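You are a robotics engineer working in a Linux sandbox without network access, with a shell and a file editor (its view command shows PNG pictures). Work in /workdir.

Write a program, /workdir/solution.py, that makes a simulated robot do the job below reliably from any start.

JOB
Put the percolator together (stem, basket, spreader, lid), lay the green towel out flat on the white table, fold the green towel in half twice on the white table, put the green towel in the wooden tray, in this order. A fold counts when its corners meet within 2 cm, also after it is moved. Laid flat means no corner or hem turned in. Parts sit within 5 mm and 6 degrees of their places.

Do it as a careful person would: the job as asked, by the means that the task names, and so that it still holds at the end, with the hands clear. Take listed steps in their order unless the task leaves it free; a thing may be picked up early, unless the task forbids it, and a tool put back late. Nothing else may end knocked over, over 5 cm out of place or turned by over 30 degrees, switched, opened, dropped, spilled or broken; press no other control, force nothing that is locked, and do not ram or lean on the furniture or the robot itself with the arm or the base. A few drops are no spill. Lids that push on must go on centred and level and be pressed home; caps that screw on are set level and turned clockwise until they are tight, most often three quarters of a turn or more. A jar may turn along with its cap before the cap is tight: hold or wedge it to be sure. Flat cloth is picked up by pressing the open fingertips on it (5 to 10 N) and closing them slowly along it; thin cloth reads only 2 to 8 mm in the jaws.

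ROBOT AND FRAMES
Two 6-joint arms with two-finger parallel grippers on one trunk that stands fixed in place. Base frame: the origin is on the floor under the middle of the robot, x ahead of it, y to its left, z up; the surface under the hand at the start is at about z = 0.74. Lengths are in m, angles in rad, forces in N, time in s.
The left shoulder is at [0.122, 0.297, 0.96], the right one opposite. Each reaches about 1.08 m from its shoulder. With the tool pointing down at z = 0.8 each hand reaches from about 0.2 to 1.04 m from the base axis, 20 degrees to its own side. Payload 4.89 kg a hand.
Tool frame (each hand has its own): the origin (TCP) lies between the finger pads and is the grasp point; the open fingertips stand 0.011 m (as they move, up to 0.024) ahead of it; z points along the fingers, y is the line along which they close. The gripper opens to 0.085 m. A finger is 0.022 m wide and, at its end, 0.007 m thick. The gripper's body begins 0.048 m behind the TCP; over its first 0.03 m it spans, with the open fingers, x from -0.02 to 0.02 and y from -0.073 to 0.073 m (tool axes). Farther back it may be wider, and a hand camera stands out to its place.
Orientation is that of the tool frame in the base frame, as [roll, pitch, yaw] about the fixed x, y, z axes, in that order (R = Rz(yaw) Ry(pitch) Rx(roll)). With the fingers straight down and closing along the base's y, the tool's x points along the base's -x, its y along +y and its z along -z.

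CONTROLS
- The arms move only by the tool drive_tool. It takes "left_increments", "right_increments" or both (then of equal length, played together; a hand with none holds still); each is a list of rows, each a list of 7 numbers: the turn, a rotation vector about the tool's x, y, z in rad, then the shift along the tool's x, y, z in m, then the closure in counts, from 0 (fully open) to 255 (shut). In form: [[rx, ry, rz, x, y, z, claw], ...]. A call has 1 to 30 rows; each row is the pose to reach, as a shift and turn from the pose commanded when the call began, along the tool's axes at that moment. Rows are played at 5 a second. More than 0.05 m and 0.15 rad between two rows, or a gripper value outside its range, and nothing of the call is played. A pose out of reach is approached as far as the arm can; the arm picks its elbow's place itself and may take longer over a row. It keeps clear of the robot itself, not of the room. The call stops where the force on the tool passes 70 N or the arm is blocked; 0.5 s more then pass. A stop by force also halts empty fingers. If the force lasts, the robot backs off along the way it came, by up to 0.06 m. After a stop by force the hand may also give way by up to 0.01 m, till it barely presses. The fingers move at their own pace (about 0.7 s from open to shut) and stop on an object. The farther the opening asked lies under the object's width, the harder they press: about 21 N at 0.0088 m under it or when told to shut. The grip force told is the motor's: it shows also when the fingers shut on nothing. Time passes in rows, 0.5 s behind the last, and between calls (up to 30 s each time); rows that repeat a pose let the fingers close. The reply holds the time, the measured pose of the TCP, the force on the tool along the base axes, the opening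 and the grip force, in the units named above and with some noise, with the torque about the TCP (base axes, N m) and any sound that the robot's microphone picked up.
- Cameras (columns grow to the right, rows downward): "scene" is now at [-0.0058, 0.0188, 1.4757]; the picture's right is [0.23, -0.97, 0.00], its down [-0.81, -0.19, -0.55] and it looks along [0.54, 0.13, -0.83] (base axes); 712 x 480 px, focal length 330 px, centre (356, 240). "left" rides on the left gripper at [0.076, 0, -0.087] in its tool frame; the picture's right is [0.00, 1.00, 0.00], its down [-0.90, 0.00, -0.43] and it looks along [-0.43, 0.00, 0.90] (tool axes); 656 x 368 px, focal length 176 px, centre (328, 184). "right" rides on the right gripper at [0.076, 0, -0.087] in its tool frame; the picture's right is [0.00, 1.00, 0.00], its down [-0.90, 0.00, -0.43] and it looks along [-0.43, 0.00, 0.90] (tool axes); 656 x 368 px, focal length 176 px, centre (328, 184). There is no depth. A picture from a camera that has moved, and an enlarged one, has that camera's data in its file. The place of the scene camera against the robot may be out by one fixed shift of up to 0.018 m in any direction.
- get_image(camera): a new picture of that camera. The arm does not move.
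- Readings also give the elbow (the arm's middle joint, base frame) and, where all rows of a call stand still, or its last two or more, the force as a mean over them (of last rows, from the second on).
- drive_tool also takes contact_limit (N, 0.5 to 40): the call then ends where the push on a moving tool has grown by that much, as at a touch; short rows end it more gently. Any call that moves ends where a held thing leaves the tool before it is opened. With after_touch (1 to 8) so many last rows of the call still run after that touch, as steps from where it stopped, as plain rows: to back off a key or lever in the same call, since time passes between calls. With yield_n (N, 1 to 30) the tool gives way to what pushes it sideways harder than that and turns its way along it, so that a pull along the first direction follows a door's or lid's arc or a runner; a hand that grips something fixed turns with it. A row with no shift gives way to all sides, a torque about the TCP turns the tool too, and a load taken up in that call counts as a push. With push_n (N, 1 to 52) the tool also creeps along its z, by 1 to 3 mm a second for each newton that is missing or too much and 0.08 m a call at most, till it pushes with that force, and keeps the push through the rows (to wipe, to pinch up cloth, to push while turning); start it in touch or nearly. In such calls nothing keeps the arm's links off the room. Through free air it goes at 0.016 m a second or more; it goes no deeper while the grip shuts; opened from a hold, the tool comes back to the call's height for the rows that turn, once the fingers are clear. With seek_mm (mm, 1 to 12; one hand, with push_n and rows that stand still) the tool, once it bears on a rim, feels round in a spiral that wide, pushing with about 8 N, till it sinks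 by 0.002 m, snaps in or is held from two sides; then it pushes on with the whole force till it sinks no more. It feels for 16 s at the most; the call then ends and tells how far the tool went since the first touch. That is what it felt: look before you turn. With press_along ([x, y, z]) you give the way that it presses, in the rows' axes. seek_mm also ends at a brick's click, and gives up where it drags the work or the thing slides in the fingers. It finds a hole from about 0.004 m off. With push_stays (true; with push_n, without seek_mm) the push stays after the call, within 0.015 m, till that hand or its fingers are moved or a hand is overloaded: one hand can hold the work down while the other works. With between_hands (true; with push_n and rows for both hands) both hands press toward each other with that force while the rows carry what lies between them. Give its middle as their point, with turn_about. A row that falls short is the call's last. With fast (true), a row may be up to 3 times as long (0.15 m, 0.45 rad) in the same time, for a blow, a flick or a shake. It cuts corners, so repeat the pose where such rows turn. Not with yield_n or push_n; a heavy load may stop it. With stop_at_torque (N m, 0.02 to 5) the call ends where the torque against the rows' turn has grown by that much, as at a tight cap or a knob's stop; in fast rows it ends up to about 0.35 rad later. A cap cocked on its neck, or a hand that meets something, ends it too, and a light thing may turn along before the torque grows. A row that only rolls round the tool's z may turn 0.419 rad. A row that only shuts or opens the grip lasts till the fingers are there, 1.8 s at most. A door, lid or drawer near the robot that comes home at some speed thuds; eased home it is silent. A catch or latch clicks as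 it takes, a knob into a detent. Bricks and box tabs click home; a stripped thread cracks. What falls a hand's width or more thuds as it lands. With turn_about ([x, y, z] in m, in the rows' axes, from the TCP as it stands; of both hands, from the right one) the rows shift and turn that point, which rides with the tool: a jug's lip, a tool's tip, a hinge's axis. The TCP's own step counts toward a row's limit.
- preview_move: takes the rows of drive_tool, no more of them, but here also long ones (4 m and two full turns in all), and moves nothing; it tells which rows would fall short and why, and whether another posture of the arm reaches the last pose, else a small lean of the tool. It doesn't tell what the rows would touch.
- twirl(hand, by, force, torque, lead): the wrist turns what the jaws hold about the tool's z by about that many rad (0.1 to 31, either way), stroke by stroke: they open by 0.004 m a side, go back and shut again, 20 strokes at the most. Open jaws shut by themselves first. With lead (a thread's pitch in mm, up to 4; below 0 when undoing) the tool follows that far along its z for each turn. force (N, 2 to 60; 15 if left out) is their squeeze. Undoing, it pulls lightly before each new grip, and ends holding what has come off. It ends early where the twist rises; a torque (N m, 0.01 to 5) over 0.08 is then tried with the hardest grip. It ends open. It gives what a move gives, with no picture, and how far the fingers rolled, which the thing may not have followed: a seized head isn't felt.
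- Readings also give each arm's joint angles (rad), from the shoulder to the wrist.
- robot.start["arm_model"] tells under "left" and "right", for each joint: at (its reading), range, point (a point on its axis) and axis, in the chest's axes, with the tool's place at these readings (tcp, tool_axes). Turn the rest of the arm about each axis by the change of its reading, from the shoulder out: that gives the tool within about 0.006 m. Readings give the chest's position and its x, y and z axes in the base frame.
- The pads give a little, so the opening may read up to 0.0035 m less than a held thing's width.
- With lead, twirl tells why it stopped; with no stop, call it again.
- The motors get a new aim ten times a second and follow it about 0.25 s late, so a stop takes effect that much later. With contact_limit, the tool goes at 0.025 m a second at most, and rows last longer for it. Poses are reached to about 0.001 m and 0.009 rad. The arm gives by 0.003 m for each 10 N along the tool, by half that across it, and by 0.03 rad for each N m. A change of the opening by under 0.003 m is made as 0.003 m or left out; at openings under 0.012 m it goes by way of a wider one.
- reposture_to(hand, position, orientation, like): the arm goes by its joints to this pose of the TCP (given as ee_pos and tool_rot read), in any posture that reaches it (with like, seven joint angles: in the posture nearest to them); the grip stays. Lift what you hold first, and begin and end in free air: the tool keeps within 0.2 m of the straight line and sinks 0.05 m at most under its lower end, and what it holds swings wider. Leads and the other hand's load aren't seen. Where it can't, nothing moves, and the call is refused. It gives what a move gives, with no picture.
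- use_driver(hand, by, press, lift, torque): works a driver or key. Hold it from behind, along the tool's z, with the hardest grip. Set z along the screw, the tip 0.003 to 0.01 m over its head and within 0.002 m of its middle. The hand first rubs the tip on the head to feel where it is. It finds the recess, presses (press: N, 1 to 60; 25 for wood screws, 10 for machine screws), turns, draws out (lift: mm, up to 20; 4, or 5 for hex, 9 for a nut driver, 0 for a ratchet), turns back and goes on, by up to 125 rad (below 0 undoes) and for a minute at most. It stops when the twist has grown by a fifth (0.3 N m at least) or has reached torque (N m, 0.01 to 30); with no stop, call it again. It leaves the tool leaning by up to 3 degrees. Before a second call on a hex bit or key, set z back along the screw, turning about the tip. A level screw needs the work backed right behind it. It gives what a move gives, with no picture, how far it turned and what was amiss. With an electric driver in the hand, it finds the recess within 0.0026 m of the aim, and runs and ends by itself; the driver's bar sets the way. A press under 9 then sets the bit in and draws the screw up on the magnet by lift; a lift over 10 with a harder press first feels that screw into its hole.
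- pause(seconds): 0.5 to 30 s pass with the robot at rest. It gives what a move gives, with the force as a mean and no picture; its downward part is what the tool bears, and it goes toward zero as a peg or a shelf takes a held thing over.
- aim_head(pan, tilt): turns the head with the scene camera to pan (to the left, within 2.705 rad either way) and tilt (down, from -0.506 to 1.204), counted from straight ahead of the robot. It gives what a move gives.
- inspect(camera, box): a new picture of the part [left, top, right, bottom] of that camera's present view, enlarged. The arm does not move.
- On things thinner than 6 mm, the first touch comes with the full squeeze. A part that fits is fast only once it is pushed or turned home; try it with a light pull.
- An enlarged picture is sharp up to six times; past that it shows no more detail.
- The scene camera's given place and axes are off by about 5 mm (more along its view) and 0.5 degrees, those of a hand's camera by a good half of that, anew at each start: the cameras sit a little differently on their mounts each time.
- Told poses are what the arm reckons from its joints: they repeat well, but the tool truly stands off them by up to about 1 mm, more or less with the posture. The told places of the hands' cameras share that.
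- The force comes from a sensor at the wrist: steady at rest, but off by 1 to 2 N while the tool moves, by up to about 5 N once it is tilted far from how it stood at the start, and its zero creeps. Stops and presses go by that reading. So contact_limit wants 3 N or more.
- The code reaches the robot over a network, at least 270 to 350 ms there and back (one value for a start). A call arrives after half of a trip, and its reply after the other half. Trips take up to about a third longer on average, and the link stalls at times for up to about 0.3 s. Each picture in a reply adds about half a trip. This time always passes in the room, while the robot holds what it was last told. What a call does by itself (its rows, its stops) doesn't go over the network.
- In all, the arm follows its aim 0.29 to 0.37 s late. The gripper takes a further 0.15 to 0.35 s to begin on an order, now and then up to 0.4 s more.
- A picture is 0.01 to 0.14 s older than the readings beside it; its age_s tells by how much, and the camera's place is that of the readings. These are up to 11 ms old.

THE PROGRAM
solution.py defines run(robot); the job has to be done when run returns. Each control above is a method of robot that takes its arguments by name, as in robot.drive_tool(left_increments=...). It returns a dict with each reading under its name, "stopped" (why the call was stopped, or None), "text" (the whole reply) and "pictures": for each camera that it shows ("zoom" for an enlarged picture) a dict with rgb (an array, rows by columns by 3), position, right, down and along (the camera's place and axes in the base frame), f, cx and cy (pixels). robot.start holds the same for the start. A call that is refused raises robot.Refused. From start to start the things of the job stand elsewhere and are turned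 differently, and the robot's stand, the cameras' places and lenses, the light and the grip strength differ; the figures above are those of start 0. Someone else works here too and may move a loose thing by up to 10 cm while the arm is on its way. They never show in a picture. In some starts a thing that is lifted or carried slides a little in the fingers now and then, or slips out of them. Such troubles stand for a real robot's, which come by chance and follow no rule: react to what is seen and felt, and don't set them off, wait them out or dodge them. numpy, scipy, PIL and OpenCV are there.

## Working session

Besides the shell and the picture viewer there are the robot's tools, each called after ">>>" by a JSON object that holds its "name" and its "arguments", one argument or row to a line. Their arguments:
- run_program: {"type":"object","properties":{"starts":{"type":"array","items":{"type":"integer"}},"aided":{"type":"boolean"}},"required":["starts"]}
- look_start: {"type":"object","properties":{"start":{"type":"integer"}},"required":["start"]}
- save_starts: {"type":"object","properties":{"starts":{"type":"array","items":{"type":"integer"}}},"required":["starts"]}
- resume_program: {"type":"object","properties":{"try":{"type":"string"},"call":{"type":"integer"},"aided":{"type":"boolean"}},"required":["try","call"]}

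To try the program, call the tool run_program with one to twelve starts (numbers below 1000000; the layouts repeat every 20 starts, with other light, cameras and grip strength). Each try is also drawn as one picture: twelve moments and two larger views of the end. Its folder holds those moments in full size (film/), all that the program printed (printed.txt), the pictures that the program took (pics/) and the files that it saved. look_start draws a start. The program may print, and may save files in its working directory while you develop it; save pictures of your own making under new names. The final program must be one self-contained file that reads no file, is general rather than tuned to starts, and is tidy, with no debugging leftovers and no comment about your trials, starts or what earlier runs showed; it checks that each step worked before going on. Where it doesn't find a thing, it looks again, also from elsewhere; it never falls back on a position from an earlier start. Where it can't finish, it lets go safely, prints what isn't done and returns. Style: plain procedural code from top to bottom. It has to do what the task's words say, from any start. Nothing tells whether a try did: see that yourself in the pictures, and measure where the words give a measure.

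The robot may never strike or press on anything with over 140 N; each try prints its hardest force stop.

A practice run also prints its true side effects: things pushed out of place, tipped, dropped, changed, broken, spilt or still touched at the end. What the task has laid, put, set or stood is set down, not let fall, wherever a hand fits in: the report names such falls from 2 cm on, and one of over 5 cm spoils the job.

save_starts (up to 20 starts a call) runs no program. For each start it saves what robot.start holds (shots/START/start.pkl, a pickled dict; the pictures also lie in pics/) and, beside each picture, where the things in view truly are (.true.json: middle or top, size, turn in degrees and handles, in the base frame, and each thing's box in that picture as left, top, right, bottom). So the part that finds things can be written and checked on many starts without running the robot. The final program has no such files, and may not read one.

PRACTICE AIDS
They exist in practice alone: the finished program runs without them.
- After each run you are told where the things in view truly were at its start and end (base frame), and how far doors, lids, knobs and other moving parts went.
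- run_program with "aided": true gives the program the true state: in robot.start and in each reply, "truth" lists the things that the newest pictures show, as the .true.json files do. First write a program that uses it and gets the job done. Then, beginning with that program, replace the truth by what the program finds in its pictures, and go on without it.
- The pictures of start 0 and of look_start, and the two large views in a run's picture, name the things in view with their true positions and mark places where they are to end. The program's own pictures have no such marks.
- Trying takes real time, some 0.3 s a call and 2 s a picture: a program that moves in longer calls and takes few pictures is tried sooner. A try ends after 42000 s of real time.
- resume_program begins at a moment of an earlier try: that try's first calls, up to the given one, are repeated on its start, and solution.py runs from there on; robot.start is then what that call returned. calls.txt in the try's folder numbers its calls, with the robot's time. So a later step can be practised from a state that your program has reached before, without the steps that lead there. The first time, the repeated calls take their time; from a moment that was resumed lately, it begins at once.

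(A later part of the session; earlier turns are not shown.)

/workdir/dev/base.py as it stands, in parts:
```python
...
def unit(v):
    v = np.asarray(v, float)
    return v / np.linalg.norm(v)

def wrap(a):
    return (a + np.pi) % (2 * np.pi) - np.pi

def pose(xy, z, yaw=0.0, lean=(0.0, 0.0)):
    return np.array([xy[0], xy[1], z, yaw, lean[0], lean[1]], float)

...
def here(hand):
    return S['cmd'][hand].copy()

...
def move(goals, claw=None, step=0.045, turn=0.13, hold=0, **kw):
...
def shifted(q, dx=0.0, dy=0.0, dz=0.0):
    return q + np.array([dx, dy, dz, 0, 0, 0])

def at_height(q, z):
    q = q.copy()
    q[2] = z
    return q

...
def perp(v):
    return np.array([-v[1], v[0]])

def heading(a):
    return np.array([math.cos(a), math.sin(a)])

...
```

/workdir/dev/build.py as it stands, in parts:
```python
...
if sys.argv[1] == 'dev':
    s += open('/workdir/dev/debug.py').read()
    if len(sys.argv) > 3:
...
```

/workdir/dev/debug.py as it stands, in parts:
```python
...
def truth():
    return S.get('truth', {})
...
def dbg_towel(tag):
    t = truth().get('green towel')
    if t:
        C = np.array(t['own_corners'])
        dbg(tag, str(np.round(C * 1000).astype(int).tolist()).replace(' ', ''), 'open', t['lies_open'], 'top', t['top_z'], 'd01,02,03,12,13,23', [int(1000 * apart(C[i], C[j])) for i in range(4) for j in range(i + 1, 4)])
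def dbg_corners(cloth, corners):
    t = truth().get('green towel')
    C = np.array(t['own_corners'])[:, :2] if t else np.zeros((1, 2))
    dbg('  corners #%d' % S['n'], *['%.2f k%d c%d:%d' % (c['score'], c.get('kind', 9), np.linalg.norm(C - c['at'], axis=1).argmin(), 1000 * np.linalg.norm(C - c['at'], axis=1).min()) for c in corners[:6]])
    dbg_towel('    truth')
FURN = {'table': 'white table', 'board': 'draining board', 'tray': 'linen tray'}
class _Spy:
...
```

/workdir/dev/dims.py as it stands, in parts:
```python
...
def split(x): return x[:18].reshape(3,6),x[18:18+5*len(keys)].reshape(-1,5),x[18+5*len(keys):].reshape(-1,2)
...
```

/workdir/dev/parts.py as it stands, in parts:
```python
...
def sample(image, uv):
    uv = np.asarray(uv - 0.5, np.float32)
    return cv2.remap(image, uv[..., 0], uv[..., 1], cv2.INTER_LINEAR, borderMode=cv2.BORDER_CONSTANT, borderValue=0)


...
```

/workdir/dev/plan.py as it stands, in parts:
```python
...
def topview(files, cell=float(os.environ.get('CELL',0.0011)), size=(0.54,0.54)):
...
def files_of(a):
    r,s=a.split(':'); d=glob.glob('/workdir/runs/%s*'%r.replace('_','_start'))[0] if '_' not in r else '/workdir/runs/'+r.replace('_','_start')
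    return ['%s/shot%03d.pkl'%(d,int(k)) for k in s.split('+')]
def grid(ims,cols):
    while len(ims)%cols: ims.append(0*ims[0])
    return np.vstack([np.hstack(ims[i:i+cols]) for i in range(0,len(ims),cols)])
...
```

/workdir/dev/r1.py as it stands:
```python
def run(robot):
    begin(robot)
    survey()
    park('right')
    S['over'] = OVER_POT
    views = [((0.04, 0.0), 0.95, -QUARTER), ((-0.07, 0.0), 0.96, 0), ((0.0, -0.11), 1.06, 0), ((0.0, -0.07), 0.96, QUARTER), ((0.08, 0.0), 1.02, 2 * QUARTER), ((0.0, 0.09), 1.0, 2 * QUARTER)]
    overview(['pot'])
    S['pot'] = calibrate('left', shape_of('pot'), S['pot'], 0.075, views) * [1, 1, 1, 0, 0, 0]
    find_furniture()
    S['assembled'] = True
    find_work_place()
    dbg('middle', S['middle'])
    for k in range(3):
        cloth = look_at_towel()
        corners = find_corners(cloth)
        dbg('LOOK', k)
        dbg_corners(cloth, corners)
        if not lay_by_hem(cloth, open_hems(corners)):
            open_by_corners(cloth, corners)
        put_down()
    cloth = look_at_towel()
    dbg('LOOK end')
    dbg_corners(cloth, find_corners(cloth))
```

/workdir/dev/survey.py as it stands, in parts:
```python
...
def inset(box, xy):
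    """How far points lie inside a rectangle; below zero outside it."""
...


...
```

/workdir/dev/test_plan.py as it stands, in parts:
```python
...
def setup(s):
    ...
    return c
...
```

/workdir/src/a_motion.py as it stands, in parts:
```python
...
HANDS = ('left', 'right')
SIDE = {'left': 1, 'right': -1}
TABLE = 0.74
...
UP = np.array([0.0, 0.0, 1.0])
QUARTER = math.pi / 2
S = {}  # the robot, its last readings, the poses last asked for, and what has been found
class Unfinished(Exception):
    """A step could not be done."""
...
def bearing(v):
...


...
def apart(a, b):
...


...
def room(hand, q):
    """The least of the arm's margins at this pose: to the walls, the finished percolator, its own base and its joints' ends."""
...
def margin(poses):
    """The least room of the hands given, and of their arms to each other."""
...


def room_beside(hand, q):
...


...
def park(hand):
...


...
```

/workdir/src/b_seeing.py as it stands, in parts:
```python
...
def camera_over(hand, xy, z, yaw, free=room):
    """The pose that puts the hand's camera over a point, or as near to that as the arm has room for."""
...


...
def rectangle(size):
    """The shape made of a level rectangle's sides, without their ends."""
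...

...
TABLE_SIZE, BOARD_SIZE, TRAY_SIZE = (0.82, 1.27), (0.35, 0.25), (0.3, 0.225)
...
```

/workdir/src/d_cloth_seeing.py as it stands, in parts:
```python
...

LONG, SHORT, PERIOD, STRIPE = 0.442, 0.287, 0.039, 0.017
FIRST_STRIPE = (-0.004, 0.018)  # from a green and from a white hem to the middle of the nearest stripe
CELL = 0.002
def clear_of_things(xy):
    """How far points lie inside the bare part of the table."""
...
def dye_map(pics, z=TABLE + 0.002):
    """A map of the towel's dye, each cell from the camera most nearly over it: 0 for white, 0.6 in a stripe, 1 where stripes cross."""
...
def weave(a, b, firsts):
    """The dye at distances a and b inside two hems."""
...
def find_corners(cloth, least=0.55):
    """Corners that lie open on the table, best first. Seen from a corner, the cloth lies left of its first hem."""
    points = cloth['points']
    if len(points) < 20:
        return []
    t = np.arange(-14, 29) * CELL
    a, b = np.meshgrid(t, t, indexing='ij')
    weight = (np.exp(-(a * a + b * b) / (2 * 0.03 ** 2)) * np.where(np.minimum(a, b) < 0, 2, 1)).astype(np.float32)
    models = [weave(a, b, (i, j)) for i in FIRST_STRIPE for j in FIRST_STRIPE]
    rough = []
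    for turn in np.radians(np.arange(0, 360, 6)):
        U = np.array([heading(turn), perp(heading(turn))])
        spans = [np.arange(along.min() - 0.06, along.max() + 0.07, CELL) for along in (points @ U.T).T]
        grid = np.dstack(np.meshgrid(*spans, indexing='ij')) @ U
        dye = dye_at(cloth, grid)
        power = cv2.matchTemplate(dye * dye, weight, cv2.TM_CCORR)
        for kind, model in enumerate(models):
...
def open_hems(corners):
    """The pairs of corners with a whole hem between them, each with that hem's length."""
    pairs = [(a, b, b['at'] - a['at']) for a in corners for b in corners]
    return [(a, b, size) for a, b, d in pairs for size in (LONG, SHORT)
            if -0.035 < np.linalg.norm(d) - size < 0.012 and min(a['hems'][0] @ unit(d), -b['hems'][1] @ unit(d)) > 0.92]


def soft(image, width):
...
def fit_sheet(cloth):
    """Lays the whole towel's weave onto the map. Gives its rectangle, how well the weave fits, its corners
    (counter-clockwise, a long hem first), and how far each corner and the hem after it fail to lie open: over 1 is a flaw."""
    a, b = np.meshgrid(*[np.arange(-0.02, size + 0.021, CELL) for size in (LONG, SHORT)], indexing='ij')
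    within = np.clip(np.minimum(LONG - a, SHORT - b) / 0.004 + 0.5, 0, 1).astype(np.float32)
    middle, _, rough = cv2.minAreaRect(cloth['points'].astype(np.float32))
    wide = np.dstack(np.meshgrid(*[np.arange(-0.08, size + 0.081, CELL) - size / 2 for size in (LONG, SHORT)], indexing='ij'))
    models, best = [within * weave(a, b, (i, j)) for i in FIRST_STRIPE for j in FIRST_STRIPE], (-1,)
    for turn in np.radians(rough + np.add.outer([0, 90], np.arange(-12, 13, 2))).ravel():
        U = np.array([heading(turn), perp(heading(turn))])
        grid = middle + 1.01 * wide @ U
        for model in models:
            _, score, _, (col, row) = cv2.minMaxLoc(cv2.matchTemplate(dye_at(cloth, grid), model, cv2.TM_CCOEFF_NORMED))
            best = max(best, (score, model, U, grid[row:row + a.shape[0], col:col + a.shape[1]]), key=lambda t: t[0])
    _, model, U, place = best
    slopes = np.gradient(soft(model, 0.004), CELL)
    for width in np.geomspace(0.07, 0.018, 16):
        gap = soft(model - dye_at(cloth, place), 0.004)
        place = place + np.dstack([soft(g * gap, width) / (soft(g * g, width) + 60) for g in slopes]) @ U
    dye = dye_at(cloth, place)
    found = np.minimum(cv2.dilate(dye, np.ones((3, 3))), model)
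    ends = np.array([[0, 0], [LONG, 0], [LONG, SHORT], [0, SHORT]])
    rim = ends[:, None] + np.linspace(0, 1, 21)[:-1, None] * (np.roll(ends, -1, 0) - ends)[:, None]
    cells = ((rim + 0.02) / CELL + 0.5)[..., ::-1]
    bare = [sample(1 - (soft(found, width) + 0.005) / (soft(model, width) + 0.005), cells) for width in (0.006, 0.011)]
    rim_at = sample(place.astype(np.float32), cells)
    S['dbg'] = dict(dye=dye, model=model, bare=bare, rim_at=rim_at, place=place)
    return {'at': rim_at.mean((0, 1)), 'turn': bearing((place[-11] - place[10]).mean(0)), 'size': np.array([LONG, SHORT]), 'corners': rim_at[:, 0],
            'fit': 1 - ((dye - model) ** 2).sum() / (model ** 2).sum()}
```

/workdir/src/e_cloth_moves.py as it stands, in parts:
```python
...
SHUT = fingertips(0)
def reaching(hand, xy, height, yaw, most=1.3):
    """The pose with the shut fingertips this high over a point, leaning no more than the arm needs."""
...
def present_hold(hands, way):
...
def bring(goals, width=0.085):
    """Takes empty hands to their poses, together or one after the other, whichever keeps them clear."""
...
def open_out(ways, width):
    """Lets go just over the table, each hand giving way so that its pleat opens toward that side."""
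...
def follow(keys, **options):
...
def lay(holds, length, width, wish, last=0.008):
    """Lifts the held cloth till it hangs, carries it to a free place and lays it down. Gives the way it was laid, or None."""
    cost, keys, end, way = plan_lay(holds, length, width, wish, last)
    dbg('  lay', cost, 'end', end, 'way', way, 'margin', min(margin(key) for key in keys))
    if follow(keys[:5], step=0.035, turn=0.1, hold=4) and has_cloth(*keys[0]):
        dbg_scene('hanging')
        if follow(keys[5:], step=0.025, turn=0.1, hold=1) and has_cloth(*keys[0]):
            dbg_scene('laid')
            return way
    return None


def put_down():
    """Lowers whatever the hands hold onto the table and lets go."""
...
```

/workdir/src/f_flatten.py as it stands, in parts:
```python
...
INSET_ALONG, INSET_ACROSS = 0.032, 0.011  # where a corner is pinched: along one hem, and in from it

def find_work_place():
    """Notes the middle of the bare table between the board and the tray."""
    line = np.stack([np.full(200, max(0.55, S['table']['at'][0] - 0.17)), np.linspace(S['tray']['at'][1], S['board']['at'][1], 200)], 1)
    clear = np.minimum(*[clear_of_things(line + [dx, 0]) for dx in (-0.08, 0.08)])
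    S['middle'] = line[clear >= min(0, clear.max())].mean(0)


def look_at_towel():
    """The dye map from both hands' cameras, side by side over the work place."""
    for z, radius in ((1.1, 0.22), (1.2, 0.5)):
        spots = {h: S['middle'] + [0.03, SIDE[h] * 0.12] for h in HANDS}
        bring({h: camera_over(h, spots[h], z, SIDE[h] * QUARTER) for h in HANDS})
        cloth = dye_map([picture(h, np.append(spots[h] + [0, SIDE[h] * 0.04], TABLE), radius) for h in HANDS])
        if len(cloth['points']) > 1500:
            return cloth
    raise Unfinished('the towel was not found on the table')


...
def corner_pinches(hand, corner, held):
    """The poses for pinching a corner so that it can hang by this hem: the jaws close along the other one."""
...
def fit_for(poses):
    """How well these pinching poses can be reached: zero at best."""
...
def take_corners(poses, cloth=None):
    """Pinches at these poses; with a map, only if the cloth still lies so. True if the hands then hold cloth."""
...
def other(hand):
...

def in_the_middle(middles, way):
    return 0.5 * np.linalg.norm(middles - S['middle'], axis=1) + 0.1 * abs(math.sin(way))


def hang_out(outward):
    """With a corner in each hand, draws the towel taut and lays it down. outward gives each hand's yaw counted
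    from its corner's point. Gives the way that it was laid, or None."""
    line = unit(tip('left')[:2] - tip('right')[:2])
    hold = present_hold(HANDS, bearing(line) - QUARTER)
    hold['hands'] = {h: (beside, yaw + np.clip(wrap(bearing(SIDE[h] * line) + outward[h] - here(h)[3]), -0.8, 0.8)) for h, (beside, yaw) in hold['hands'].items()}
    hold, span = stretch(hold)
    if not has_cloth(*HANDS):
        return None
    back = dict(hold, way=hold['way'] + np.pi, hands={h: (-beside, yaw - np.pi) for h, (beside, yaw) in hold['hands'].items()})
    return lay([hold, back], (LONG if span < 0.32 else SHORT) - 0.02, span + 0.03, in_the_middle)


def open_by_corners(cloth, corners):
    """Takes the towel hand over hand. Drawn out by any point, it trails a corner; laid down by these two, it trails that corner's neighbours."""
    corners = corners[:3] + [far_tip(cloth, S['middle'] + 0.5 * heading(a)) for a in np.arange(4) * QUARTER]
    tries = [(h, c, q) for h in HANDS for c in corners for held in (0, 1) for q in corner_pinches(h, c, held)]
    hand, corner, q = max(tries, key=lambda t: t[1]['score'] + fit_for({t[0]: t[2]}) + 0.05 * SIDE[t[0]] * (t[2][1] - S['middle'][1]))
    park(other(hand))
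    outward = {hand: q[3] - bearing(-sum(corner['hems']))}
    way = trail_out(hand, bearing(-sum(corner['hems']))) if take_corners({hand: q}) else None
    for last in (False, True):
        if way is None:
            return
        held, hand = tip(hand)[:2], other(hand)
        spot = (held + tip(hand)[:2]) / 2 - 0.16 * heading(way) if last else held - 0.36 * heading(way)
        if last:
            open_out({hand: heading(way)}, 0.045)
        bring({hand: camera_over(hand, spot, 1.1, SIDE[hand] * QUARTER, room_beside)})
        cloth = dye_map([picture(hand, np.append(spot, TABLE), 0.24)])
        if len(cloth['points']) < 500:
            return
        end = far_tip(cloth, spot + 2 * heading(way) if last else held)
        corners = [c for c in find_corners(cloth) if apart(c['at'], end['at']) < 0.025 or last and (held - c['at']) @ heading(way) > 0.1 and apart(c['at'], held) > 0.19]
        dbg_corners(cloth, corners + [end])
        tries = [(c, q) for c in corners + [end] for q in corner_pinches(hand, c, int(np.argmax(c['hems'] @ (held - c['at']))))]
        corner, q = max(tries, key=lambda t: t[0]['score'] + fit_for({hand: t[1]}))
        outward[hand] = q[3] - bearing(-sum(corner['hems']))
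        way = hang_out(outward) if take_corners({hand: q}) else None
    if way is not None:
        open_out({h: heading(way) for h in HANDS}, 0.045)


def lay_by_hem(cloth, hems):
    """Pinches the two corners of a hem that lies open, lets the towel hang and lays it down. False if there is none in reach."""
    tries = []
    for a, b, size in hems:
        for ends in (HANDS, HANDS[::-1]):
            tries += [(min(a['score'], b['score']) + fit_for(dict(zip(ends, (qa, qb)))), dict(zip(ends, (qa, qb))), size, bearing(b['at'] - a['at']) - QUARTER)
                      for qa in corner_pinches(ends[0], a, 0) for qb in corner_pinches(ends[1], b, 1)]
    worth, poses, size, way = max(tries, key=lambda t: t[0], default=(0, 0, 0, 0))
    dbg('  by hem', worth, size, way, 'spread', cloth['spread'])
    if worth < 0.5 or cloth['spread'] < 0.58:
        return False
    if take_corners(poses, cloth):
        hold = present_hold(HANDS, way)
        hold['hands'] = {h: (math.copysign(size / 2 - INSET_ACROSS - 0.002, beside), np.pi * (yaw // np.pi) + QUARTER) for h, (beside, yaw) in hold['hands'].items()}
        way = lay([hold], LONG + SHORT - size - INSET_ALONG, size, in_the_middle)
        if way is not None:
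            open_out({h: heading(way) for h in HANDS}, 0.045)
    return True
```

```bash
cd /workdir && python3 - <<'E'
s=open('src/d_cloth_seeing.py').read()
s=s.replace("0.442, 0.287, 0.039, 0.017","0.45, 0.298, 0.04, 0.017")
s=s.replace("FIRST_STRIPE = (-0.004, 0.018)  # from a green and from a white hem to the middle of the nearest stripe","GREEN_HEM, WHITE_HEM = -0.0025, 0.0165  # from such a hem to the middle of the nearest stripe")
s=s.replace("models = [weave(a, b, (i, j)) for i in FIRST_STRIPE for j in FIRST_STRIPE]","models = [weave(a, b, (i, j)) for i in (GREEN_HEM, WHITE_HEM) for j in (GREEN_HEM, WHITE_HEM)]")
s=s.replace("[within * weave(a, b, (i, j)) for i in FIRST_STRIPE for j in FIRST_STRIPE]","[within * weave(a, b, (i, j)) for i in (GREEN_HEM, LONG - GREEN_HEM) for j in (GREEN_HEM, SHORT - GREEN_HEM)]")
s=s.replace("middle + 1.01 * wide @ U","middle + 0.985 * wide @ U").replace("-0.035 < np.linalg.norm(d) - size < 0.012","-0.045 < np.linalg.norm(d) - size < 0.015")
a=s.index("    bare = [sample(")
s=s[:a]+'''    tips, hems = [sample(1 - (soft(found, width) + 0.005) / (soft(model, width) + 0.005), cells) for width in (0.006, 0.011)]
    rim = sample(place.astype(np.float32), cells)
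    short = np.array([LONG, SHORT] * 2) - np.linalg.norm(np.roll(rim[:, 0], -1, 0) - rim[:, 0], axis=1)
    flaws = np.maximum(hems / 0.45, np.maximum(short, np.roll(short, 1))[:, None] / 0.028 * (np.arange(20) == 0))
    flaws[:, 0] = np.maximum(flaws[:, 0], tips[:, 0] / 0.25)
    dbg_sheet(rim, tips, hems, short)
    return {'at': rim.mean((0, 1)), 'turn': bearing((place[-11] - place[10]).mean(0)), 'size': np.array([LONG, SHORT]), 'rim': rim, 'flaws': flaws}
'''
s=s.replace('''Gives its rectangle, how well the weave fits, its corners
    (counter-clockwise, a long hem first), and how far each corner and the hem after it fail to lie open: over 1 is a flaw."""''','''Gives its rectangle, with its 'rim' (the hems, counter-clockwise and a long
    one first, as twenty points each from the corner on) and the 'flaws' at these points: over 1 where something is turned in."""''')
open('src/d_cloth_seeing.py','w').write(s)

s=open('src/e_cloth_moves.py').read()
s+='''

def carried(point, stop):
    """Where a point, given in a rectangle's own axes, lies with the rectangle at [x, y, turn]."""
    return stop[:2] + np.asarray(point) @ np.array([heading(stop[2]), perp(heading(stop[2]))])


def between(stops):
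    """A way through these stops, [x, y, turn] each, in short steps."""
    steps = [np.linspace(a, b, math.ceil(max(apart(a[:2], b[:2]) / 0.06, abs(a[2] - b[2]) / 0.16, 0.1)) + 1)[1:] for a, b in zip(stops, stops[1:])]
    return np.concatenate([stops[:1], *steps])


def slide(box, stops, keep_in=0.04):
    """Slides flat cloth through these stops under the fingertips of both hands. True if it got there."""
    path, options = between(np.array([[*box['at'], box['turn']], *stops])), []
    for middle in np.mgrid[-0.12:0.13:0.03, -0.09:0.1:0.03].reshape(2, -1).T:
        for half in (r * heading(a) for r in (0.08, 0.1, 0.13, 0.16) for a in np.arange(16) * np.pi / 8):
            if np.all(np.abs(middle) + np.abs(half) < box['size'] / 2 - keep_in):
                options += [(np.linalg.norm(middle) - np.linalg.norm(half) + 0.01 * abs(yaw), middle, half, yaw) for yaw in (0, -QUARTER)]
    best, level = (np.inf,), (path[:, 2].min() + path[:, 2].max()) / 2
    for cost, middle, half, yaw in sorted(options, key=lambda o: o[0]):
        keys = [{h: pose(carried(middle + SIDE[h] * half, stop), TABLE + SHUT + 0.001, stop[2] - level + SIDE[h] * yaw) for h in HANDS} for stop in path]
        for key in keys[-1:] + keys[::3] + keys[1::3] + keys[2::3]:
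            cost += 30 * max(0, 0.015 - margin(key), *(0.03 - inset(S['table'], q[:2]) for q in key.values())) if cost < best[0] else 0
        best = min(best, (cost, keys), key=lambda b: b[0])
    cost, keys = best
    dbg('  slide', cost, path[0], *stops, 'hands', *[keys[0][h][:4] for h in HANDS])
    if min(margin(key) for key in keys) < 0 or not bring({h: at_height(q, TABLE + 0.08) for h, q in keys[0].items()}, 0.0):
        return False
    move({h: shifted(q, 0.005 * UP) for h, q in keys[0].items()}, step=0.02)
    arrived = move({h: here(h) for h in HANDS}, hold=4, push_n=4)
    arrived = arrived and follow([{h: at_height(q, here(h)[2]) for h, q in key.items()} for key in keys[1:]], step=0.015, turn=0.08, hold=1, push_n=4)
    move({h: shifted(here(h), 0.06 * UP) for h in HANDS})
    return arrived


def shift(box, at, turn, keep_in=0.04):
    """Slides flat cloth to a place and turn, turning it where it has room. Gives its rectangle, or None."""
    rim = np.concatenate([rectangle(box['size'])[0][::12, :2], box['size'] / 2 * [[1, 1], [1, -1], [-1, 1], [-1, -1]]])

    def cost(spot):
        swept = np.array([carried(rim, stop) for stop in between(np.array([[*box['at'], box['turn']], [*spot, box['turn']], [*spot, turn], [*at, turn]]))])
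        return apart(spot, box['at']) + apart(spot, at) + 30 * np.maximum(0, 0.012 - clear_of_things(swept)).max(1).sum()
    spot = min((S['middle'] * [0, 1] + d for d in np.mgrid[0.5:0.79:0.02, -0.06:0.061:0.01].reshape(2, -1).T), key=cost)
    turns = np.linspace(box['turn'], turn, 2 + (abs(turn - box['turn']) > 1.9))
    for step in turns[1:]:
        if not slide(box, [[*spot, box['turn']], [*spot, step]] + [[*at, turn]] * int(step == turns[-1]), keep_in):
            return None
        box = dict(box, at=spot, turn=step)
    return dict(box, at=np.array(at))
'''
open('src/e_cloth_moves.py','w').write(s)

s=open('src/f_flatten.py').read()
a=s.index("def find_work_place"); b=s.index("def look_at_towel")
s=s[:a]+'''def find_work_place():
    """Notes the middle of the bare lane between the board and the tray."""
    edges = [S[k]['at'][1] - side * np.abs(heading(S[k]['turn'])[::-1]) @ S[k]['size'] / 2 for k, side in (('board', 1), ('tray', -1))]
    S['middle'] = np.array([max(0.55, S['table']['at'][0] - 0.15), np.mean(edges)])


'''+s[b:]
s=s.replace("def in_the_middle(middles, way):\n    return 0.5 * np.linalg.norm(middles - S['middle'], axis=1) + 0.1 * abs(math.sin(way))","def in_the_middle(middles, way):\n    return 0.5 * np.linalg.norm(middles - S['middle'], axis=1) + 0.1 * abs(math.sin(way)) + 0.1 * math.cos(way) + 0.1")
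s=s.replace("(LONG if span < 0.32 else SHORT) - 0.02,","(LONG if span < 0.32 else SHORT) - 0.045,")
s=s.replace("size / 2 - INSET_ACROSS - 0.002","size / 2 - INSET_ACROSS - 0.006").replace("LONG + SHORT - size - INSET_ALONG","LONG + SHORT - size - 0.048")
s=s.replace("it trails that corner's neighbours.\"\"\"","it trails that corner's neighbours.\n    Gives the way that it was last laid, or None.\"\"\"")
s=s.replace("""        if way is None:
            return
        held, hand""","""        if way is None:
            return None
        held, hand""").replace("""< 500:
            return
""","""< 500:
            return None
""").replace("""        open_out({h: heading(way) for h in HANDS}, 0.045)


def lay_by_hem""","""        open_out({h: heading(way) for h in HANDS}, 0.045)
    return way


def lay_by_hem""")
a=s.index("def lay_by_hem")
s=s[:a]+'''def spread_out(cloth):
    """Lays the towel down anew, by the corners of a hem if one lies open. Gives the way that it was laid, or None."""
    corners, tries = find_corners(cloth), []
    dbg_corners(cloth, corners)
    for a, b, size in open_hems(corners):
        for ends in (HANDS, HANDS[::-1]):
            tries += [(min(a['score'], b['score']) + fit_for(dict(zip(ends, (qa, qb)))), dict(zip(ends, (qa, qb))), size, bearing(b['at'] - a['at']) - QUARTER)
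                      for qa in corner_pinches(ends[0], a, 0) for qb in corner_pinches(ends[1], b, 1)]
    worth, poses, size, way = max(tries, key=lambda t: t[0], default=(0, 0, 0, 0))
    dbg('  by hem', worth, size, way)
    if worth < 0.5 or cloth['spread'] < 0.58:
        return open_by_corners(cloth, corners)
    if not take_corners(poses, cloth):
        return None
    hold = present_hold(HANDS, way)
    hold['hands'] = {h: (math.copysign(size / 2 - INSET_ACROSS - 0.006, beside), np.pi * (yaw // np.pi) + QUARTER) for h, (beside, yaw) in hold['hands'].items()}
    way = lay([hold], LONG + SHORT - size - 0.048, size, in_the_middle)
    if way is not None:
        open_out({h: heading(way) for h in HANDS}, 0.045)
    return way


def comb(sheet, way, overhang):
    """Slides the hem that faces this way out over the table's edge and back, which opens what is turned under."""
    side = round((way - sheet['turn']) / QUARTER)
    turn = sheet['turn'] + wrap(S['table']['turn'] + np.pi - sheet['turn'] - side * QUARTER)
    edge = S['middle'] - [inset(dict(S['table'], size=[TABLE_SIZE[0], 9]), S['middle']), 0]
    out = edge + [sheet['size'][side % 2] / 2 - overhang, 0]
    if abs(turn - sheet['turn']) > 0.3:
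        sheet = shift(sheet, S['middle'], turn, 0.05)
    if sheet:
        slide(sheet, [[*S['middle'], turn], [*out, turn], [*S['middle'], turn]], 0.045)


def smooth(sheet):
    """Strokes each corner outward, so that a tip that is turned over or stands up is laid down."""
    corners = sheet['rim'][:, 0]
    for i, corner in enumerate(corners):
        out = unit(unit(corner - corners[i - 1]) + unit(corner - corners[i - 3]))
        yaws = wrap(bearing(out) + QUARTER * np.array([-1, 1]))
        hand, yaw = max(((h, yaw) for h in HANDS for yaw in yaws), key=lambda t: min(room(t[0], pose(corner, TABLE + SHUT, t[1])), 0.05) + 0.02 * SIDE[t[0]] * out[1] - 0.002 * abs(t[1]))
        stroke = [(-0.045, 0.02), (-0.04, 0.003), (0.02, 0.003), (0.02, 0.05)]
        if sheet['flaws'][i, 0] > 1:
            stroke[:0] = [(-0.055, 0.02), (-0.05, 0.003), (-0.02, 0.003), (-0.005, 0.008), (0.015, 0.008), (0.015, 0.03)]
        keys = [reaching(hand, corner + s * out, height, yaw, 0.14) for s, height in stroke]
        if min(room_beside(hand, q) for q in keys) < 0.03:
            park(other(hand))
        if min(room_beside(hand, q) for q in keys) > 0 and clear_of_things(corner + 0.02 * out) > 0.02 and bring({hand: at_height(keys[0], TABLE + 0.08)}, 0.0):
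            move({hand: keys}, step=0.012)
            dbg_scene('smoothed')


def lay_flat():
    """Works on the towel till it lies flat with nothing turned in. Gives its map and its rectangle."""
    laid, smoothed = None, False
    for attempt in range(9):
        cloth = look_at_towel()
        dbg('LOOK', attempt, '#%d' % S['n'], 'spread', cloth['spread'])
        sheet = fit_sheet(cloth)
        if cloth['spread'] < (0.88 if laid is None else 0.7):
            laid, smoothed = spread_out(cloth), False
            put_down()
        elif laid is not None:
            comb(sheet, laid, 0.06 if cloth['spread'] > 0.9 else 0.13)
            laid = None
        elif not smoothed:
            smooth(sheet)
            smoothed = True
        elif sheet['flaws'].max() > 1:
            flaws = sheet['flaws'] * (sheet['flaws'] > 1)
            ways = sheet['turn'] + QUARTER * np.arange(-1, 3)
            comb(sheet, ways[np.argmax(flaws.sum(1) + np.roll(flaws[:, 0], -1) - 0.3 * np.cos(ways))], 0.06)
            smoothed = False
        else:
            return cloth, sheet
    raise Unfinished('the towel does not lie flat')
'''
open('src/f_flatten.py','w').write(s)
s=open('dev/debug.py').read()
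s=s.replace("FURN = {",'''def dbg_sheet(rim, tips, hems, short):
    t = truth().get('green towel')
    C = np.array(t['own_corners']) if t else np.zeros((4, 3))
    d = np.linalg.norm(rim[:, :1] - C[None, :, :2], axis=2)
    dbg('  sheet', ' '.join('c%d:%2d z%2d b%.2f h%.2f s%2d |' % (d[i].argmin(), 1000 * d[i].min(), 1000 * C[d[i].argmin(), 2] - 740, tips[i, 0], hems[i].max(), 1000 * short[i]) for i in range(4)), t and t['lies_open'], t and t['top_z'])
FURN = {''')
open('dev/debug.py','w').write(s)
s=open('dev/r1.py').read()
s=s[:s.index("    for k in range(3)")]+"    lay_flat()\n    dbg_towel('FLAT')\n"
open('dev/r1.py','w').write(s)
E
cat > dev/test_sheet.py <<'E'
exec(open('/workdir/dev/plan.py').read().split("if __name__")[0])
ims=[]
for a in sys.argv[2:]:
    im,f,pics=topview(files_of(a),float(os.environ.get('CELL',0.0015)))
    cloth=dye_map(pics); print(a,'%.2f'%cloth['spread'],end=' '); sh=fit_sheet(cloth)
    for i in range(4):
        for j in range(20):
            if sh['flaws'][i,j]>1: cv2.circle(im,f(sh['rim'][i,j]),1,(255,255,0),-1)
    ims.append(im)
cv2.imwrite(sys.argv[1],grid(ims,min(int(os.environ.get('COLS',5)),len(ims)))[...,::-1])
E
python3 dev/test_sheet.py /tmp/m.png 047_21:26+27 047_21:30+31 $(for s in 23 24 27 28 31; do echo 047_$s:22+23 047_$s:26+27 047_$s:30+31; done) 050_31:4+5
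cat > dev/fake.py <<'E'
"""a robot that just goes where it is told, for planning tests"""
exec(open('/workdir/dev/test_plan.py').read().split("if __name__")[0])
LOG={'least':1,'rows':0}
def play(paths, **o):
    n=max(len(p) for p in paths.values()); LOG['rows']+=n
    for i in range(n):
        for h,p in paths.items(): S['asked'][h]=p[min(i,len(p)-1)][0].copy(); S['width'][h]=p[min(i,len(p)-1)][1]
        m=margin(dict(S['asked']))
        if m<LOG['least']: LOG['least']=m; LOG['at']=({h:S['asked'][h].round(2) for h in HANDS},[f.name for f in traceback.extract_stack()[-5:-2]])
    return True
def dbg_scene(t): pass
def fake(s):
    c=setup(s); S['width']={h:0.085 for h in HANDS}; LOG.update(least=1,rows=0); find_work_place()
    S['asked']={h: camera_over(h, S['middle'] + [0.03, SIDE[h] * 0.12], 1.1, SIDE[h] * QUARTER) for h in HANDS}
E
cat > /tmp/t.py <<'E'
exec(open('/workdir/dev/fake.py').read())
def dbg(*a):
    if a[0]=='  slide': print('%.2f'%a[1],end=' ')
for s in (0,1,3,7,8,11,15):
    print(s,end=': ')
    for turn,way,over in ((0,np.pi,0.13),(QUARTER,np.pi,0.13),(0,0,0.06),(QUARTER,QUARTER,0.06)):
        fake(s); t0=time.time()
        comb(dict(at=S['middle']+0.01,turn=turn+0.05,size=np.array([LONG,SHORT])),way,over)
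        print('m%.3f %.0fs |'%(LOG['least'],time.time()-t0),end=' ')
    print()
E
python3 /tmp/t.py
```

```text
047_21:26+27 0.90   sheet c1:18 z 1 b0.97 h0.90 s37 | c0:28 z 2 b0.01 h0.94 s30 | c3:25 z 1 b0.96 h0.91 s28 | c2: 9 z 1 b0.04 h0.56 s29 | 0.920 0.758
047_21:30+31 0.93   sheet c3:20 z 1 b0.88 h0.56 s15 | c2: 9 z 1 b0.30 h0.57 s36 | c1:18 z 1 b0.85 h0.83 s22 | c0: 1 z 3 b0.03 h0.36 s19 | 0.950 0.758
047_23:22+23 0.74   sheet c1:42 z 7 b0.96 h0.94 s47 | c0:20 z 1 b0.97 h0.92 s70 | c3:25 z 1 b0.74 h0.85 s36 | c2: 7 z 5 b0.14 h0.56 s58 | 0.780 0.768
047_23:26+27 0.95   sheet c1: 7 z 3 b0.01 h0.13 s 5 | c0: 3 z11 b0.14 h0.23 s29 | c3:17 z 1 b0.56 h0.33 s15 | c2: 9 z 5 b0.04 h0.10 s16 | 0.970 0.753
047_23:30+31 0.94   sheet c1:21 z 1 b0.96 h0.82 s18 | c0: 2 z 5 b0.10 h0.18 s24 | c3:16 z 1 b0.71 h0.34 s 4 | c2: 8 z 4 b0.10 h0.45 s33 | 0.970 0.760
047_24:22+23 0.86   sheet c3:27 z 5 b0.78 h0.45 s41 | c2:28 z 1 b0.21 h0.96 s61 | c1:29 z 3 b0.97 h0.97 s41 | c0:28 z 1 b0.26 h0.52 s14 | 0.870 0.763
047_24:26+27 0.96   sheet c1: 8 z 2 b0.20 h0.29 s12 | c0: 1 z 3 b0.04 h0.07 s 9 | c3: 2 z 1 b0.12 h0.16 s 7 | c2: 9 z 1 b0.26 h0.35 s16 | 0.990 0.752
047_24:30+31 0.97   sheet c1: 7 z 3 b0.03 h0.05 s15 | c0: 1 z 1 b0.03 h0.10 s12 | c3:14 z 1 b0.65 h0.29 s 4 | c2: 5 z 1 b0.14 h0.10 s 4 | 0.990 0.753
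047_27:22+23 0.93   sheet c2: 2 z10 b0.16 h0.06 s 5 | c3: 8 z13 b0.36 h0.15 s16 | c0: 3 z 1 b0.07 h0.12 s27 | c1: 7 z 1 b0.03 h0.09 s17 | 0.950 0.755
047_27:26+27 0.91   sheet c2: 9 z 1 b0.34 h0.24 s 9 | c3:12 z12 b0.34 h0.13 s13 | c0: 1 z 1 b0.02 h0.15 s15 | c1: 9 z 1 b0.07 h0.64 s27 | 0.930 0.770
047_27:30+31 0.94   sheet c2: 5 z 5 b0.15 h0.06 s-1 | c3:16 z 8 b0.68 h0.93 s33 | c0:29 z 1 b0.97 h0.92 s22 | c1: 9 z 1 b0.02 h0.05 s 7 | 0.960 0.763
047_28:22+23 0.86   sheet c3:11 z 1 b0.02 h0.30 s23 | c2:43 z 5 b0.96 h0.95 s42 | c1:45 z 8 b0.97 h0.92 s33 | c0: 3 z 4 b0.11 h0.22 s17 | 0.880 0.766
047_28:26+27 0.91   sheet c3: 8 z 1 b0.42 h0.19 s19 | c2: 8 z 1 b0.68 h0.60 s21 | c1: 3 z13 b0.55 h0.55 s22 | c0:22 z 2 b0.02 h0.13 s23 | 0.930 0.769
047_28:30+31 0.95   sheet c3: 6 z 4 b0.09 h0.12 s11 | c2:11 z 1 b0.26 h0.60 s22 | c1:10 z 1 b0.60 h0.67 s16 | c0: 2 z 2 b0.09 h0.13 s 9 | 0.990 0.754
047_31:22+23 0.79   sheet c1:27 z 3 b0.07 h0.21 s13 | c0:47 z 4 b0.57 h0.71 s45 | c3:16 z 1 b0.97 h0.92 s23 | c2:13 z 1 b0.19 h0.22 s67 | 0.810 0.764
047_31:26+27 0.96   sheet c1: 8 z 3 b0.01 h0.16 s 2 | c0: 0 z 3 b0.16 h0.35 s22 | c3:13 z 1 b0.57 h0.34 s15 | c2:10 z 1 b0.03 h0.07 s13 | 0.990 0.751
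047_31:30+31 0.96   sheet c3:15 z 1 b0.64 h0.29 s 5 | c2:10 z 1 b0.27 h0.37 s20 | c1:11 z 1 b0.15 h0.29 s11 | c0: 1 z 3 b0.04 h0.26 s14 | 0.990 0.757
050_31:4+5 0.96   sheet c1: 8 z 3 b0.03 h0.04 s 2 | c0: 2 z 3 b0.04 h0.12 s14 | c3: 6 z 1 b0.21 h0.10 s 3 | c2: 9 z 1 b0.26 h0.09 s14 | 0.980 0.750
0: -0.10 m0.053 1s | -0.10 m0.021 1s | -0.16 -0.10 -0.13 m-0.026 1s | -0.10 -0.13 m-0.026 1s | 
1: -0.10 m0.054 1s | -0.13 m0.053 0s | -0.16 -0.16 -0.13 m-0.097 1s | -0.16 -0.13 m-0.097 1s | 
3: -0.10 m0.056 1s | -0.13 m0.012 0s | -0.16 -0.13 -0.13 m-0.065 1s | -0.13 -0.13 m-0.065 1s | 
7: -0.10 m0.056 1s | -0.10 m0.037 1s | -0.16 -0.16 -0.13 m-0.096 1s | -0.16 -0.13 m-0.096 1s | 
8: -0.10 m0.056 1s | -0.10 m0.013 1s | -0.16 -0.07 -0.13 m0.020 2s | -0.10 -0.13 m0.020 1s | 
11: -0.10 m0.053 1s | -0.13 m0.020 0s | -0.16 -0.16 -0.13 m-0.096 1s | -0.16 -0.13 m-0.096 1s | 
15: -0.10 m0.053 1s | -0.10 m0.010 1s | -0.13 -0.13 -0.13 m-0.048 1s | -0.13 -0.13 m-0.048 1s | 
```

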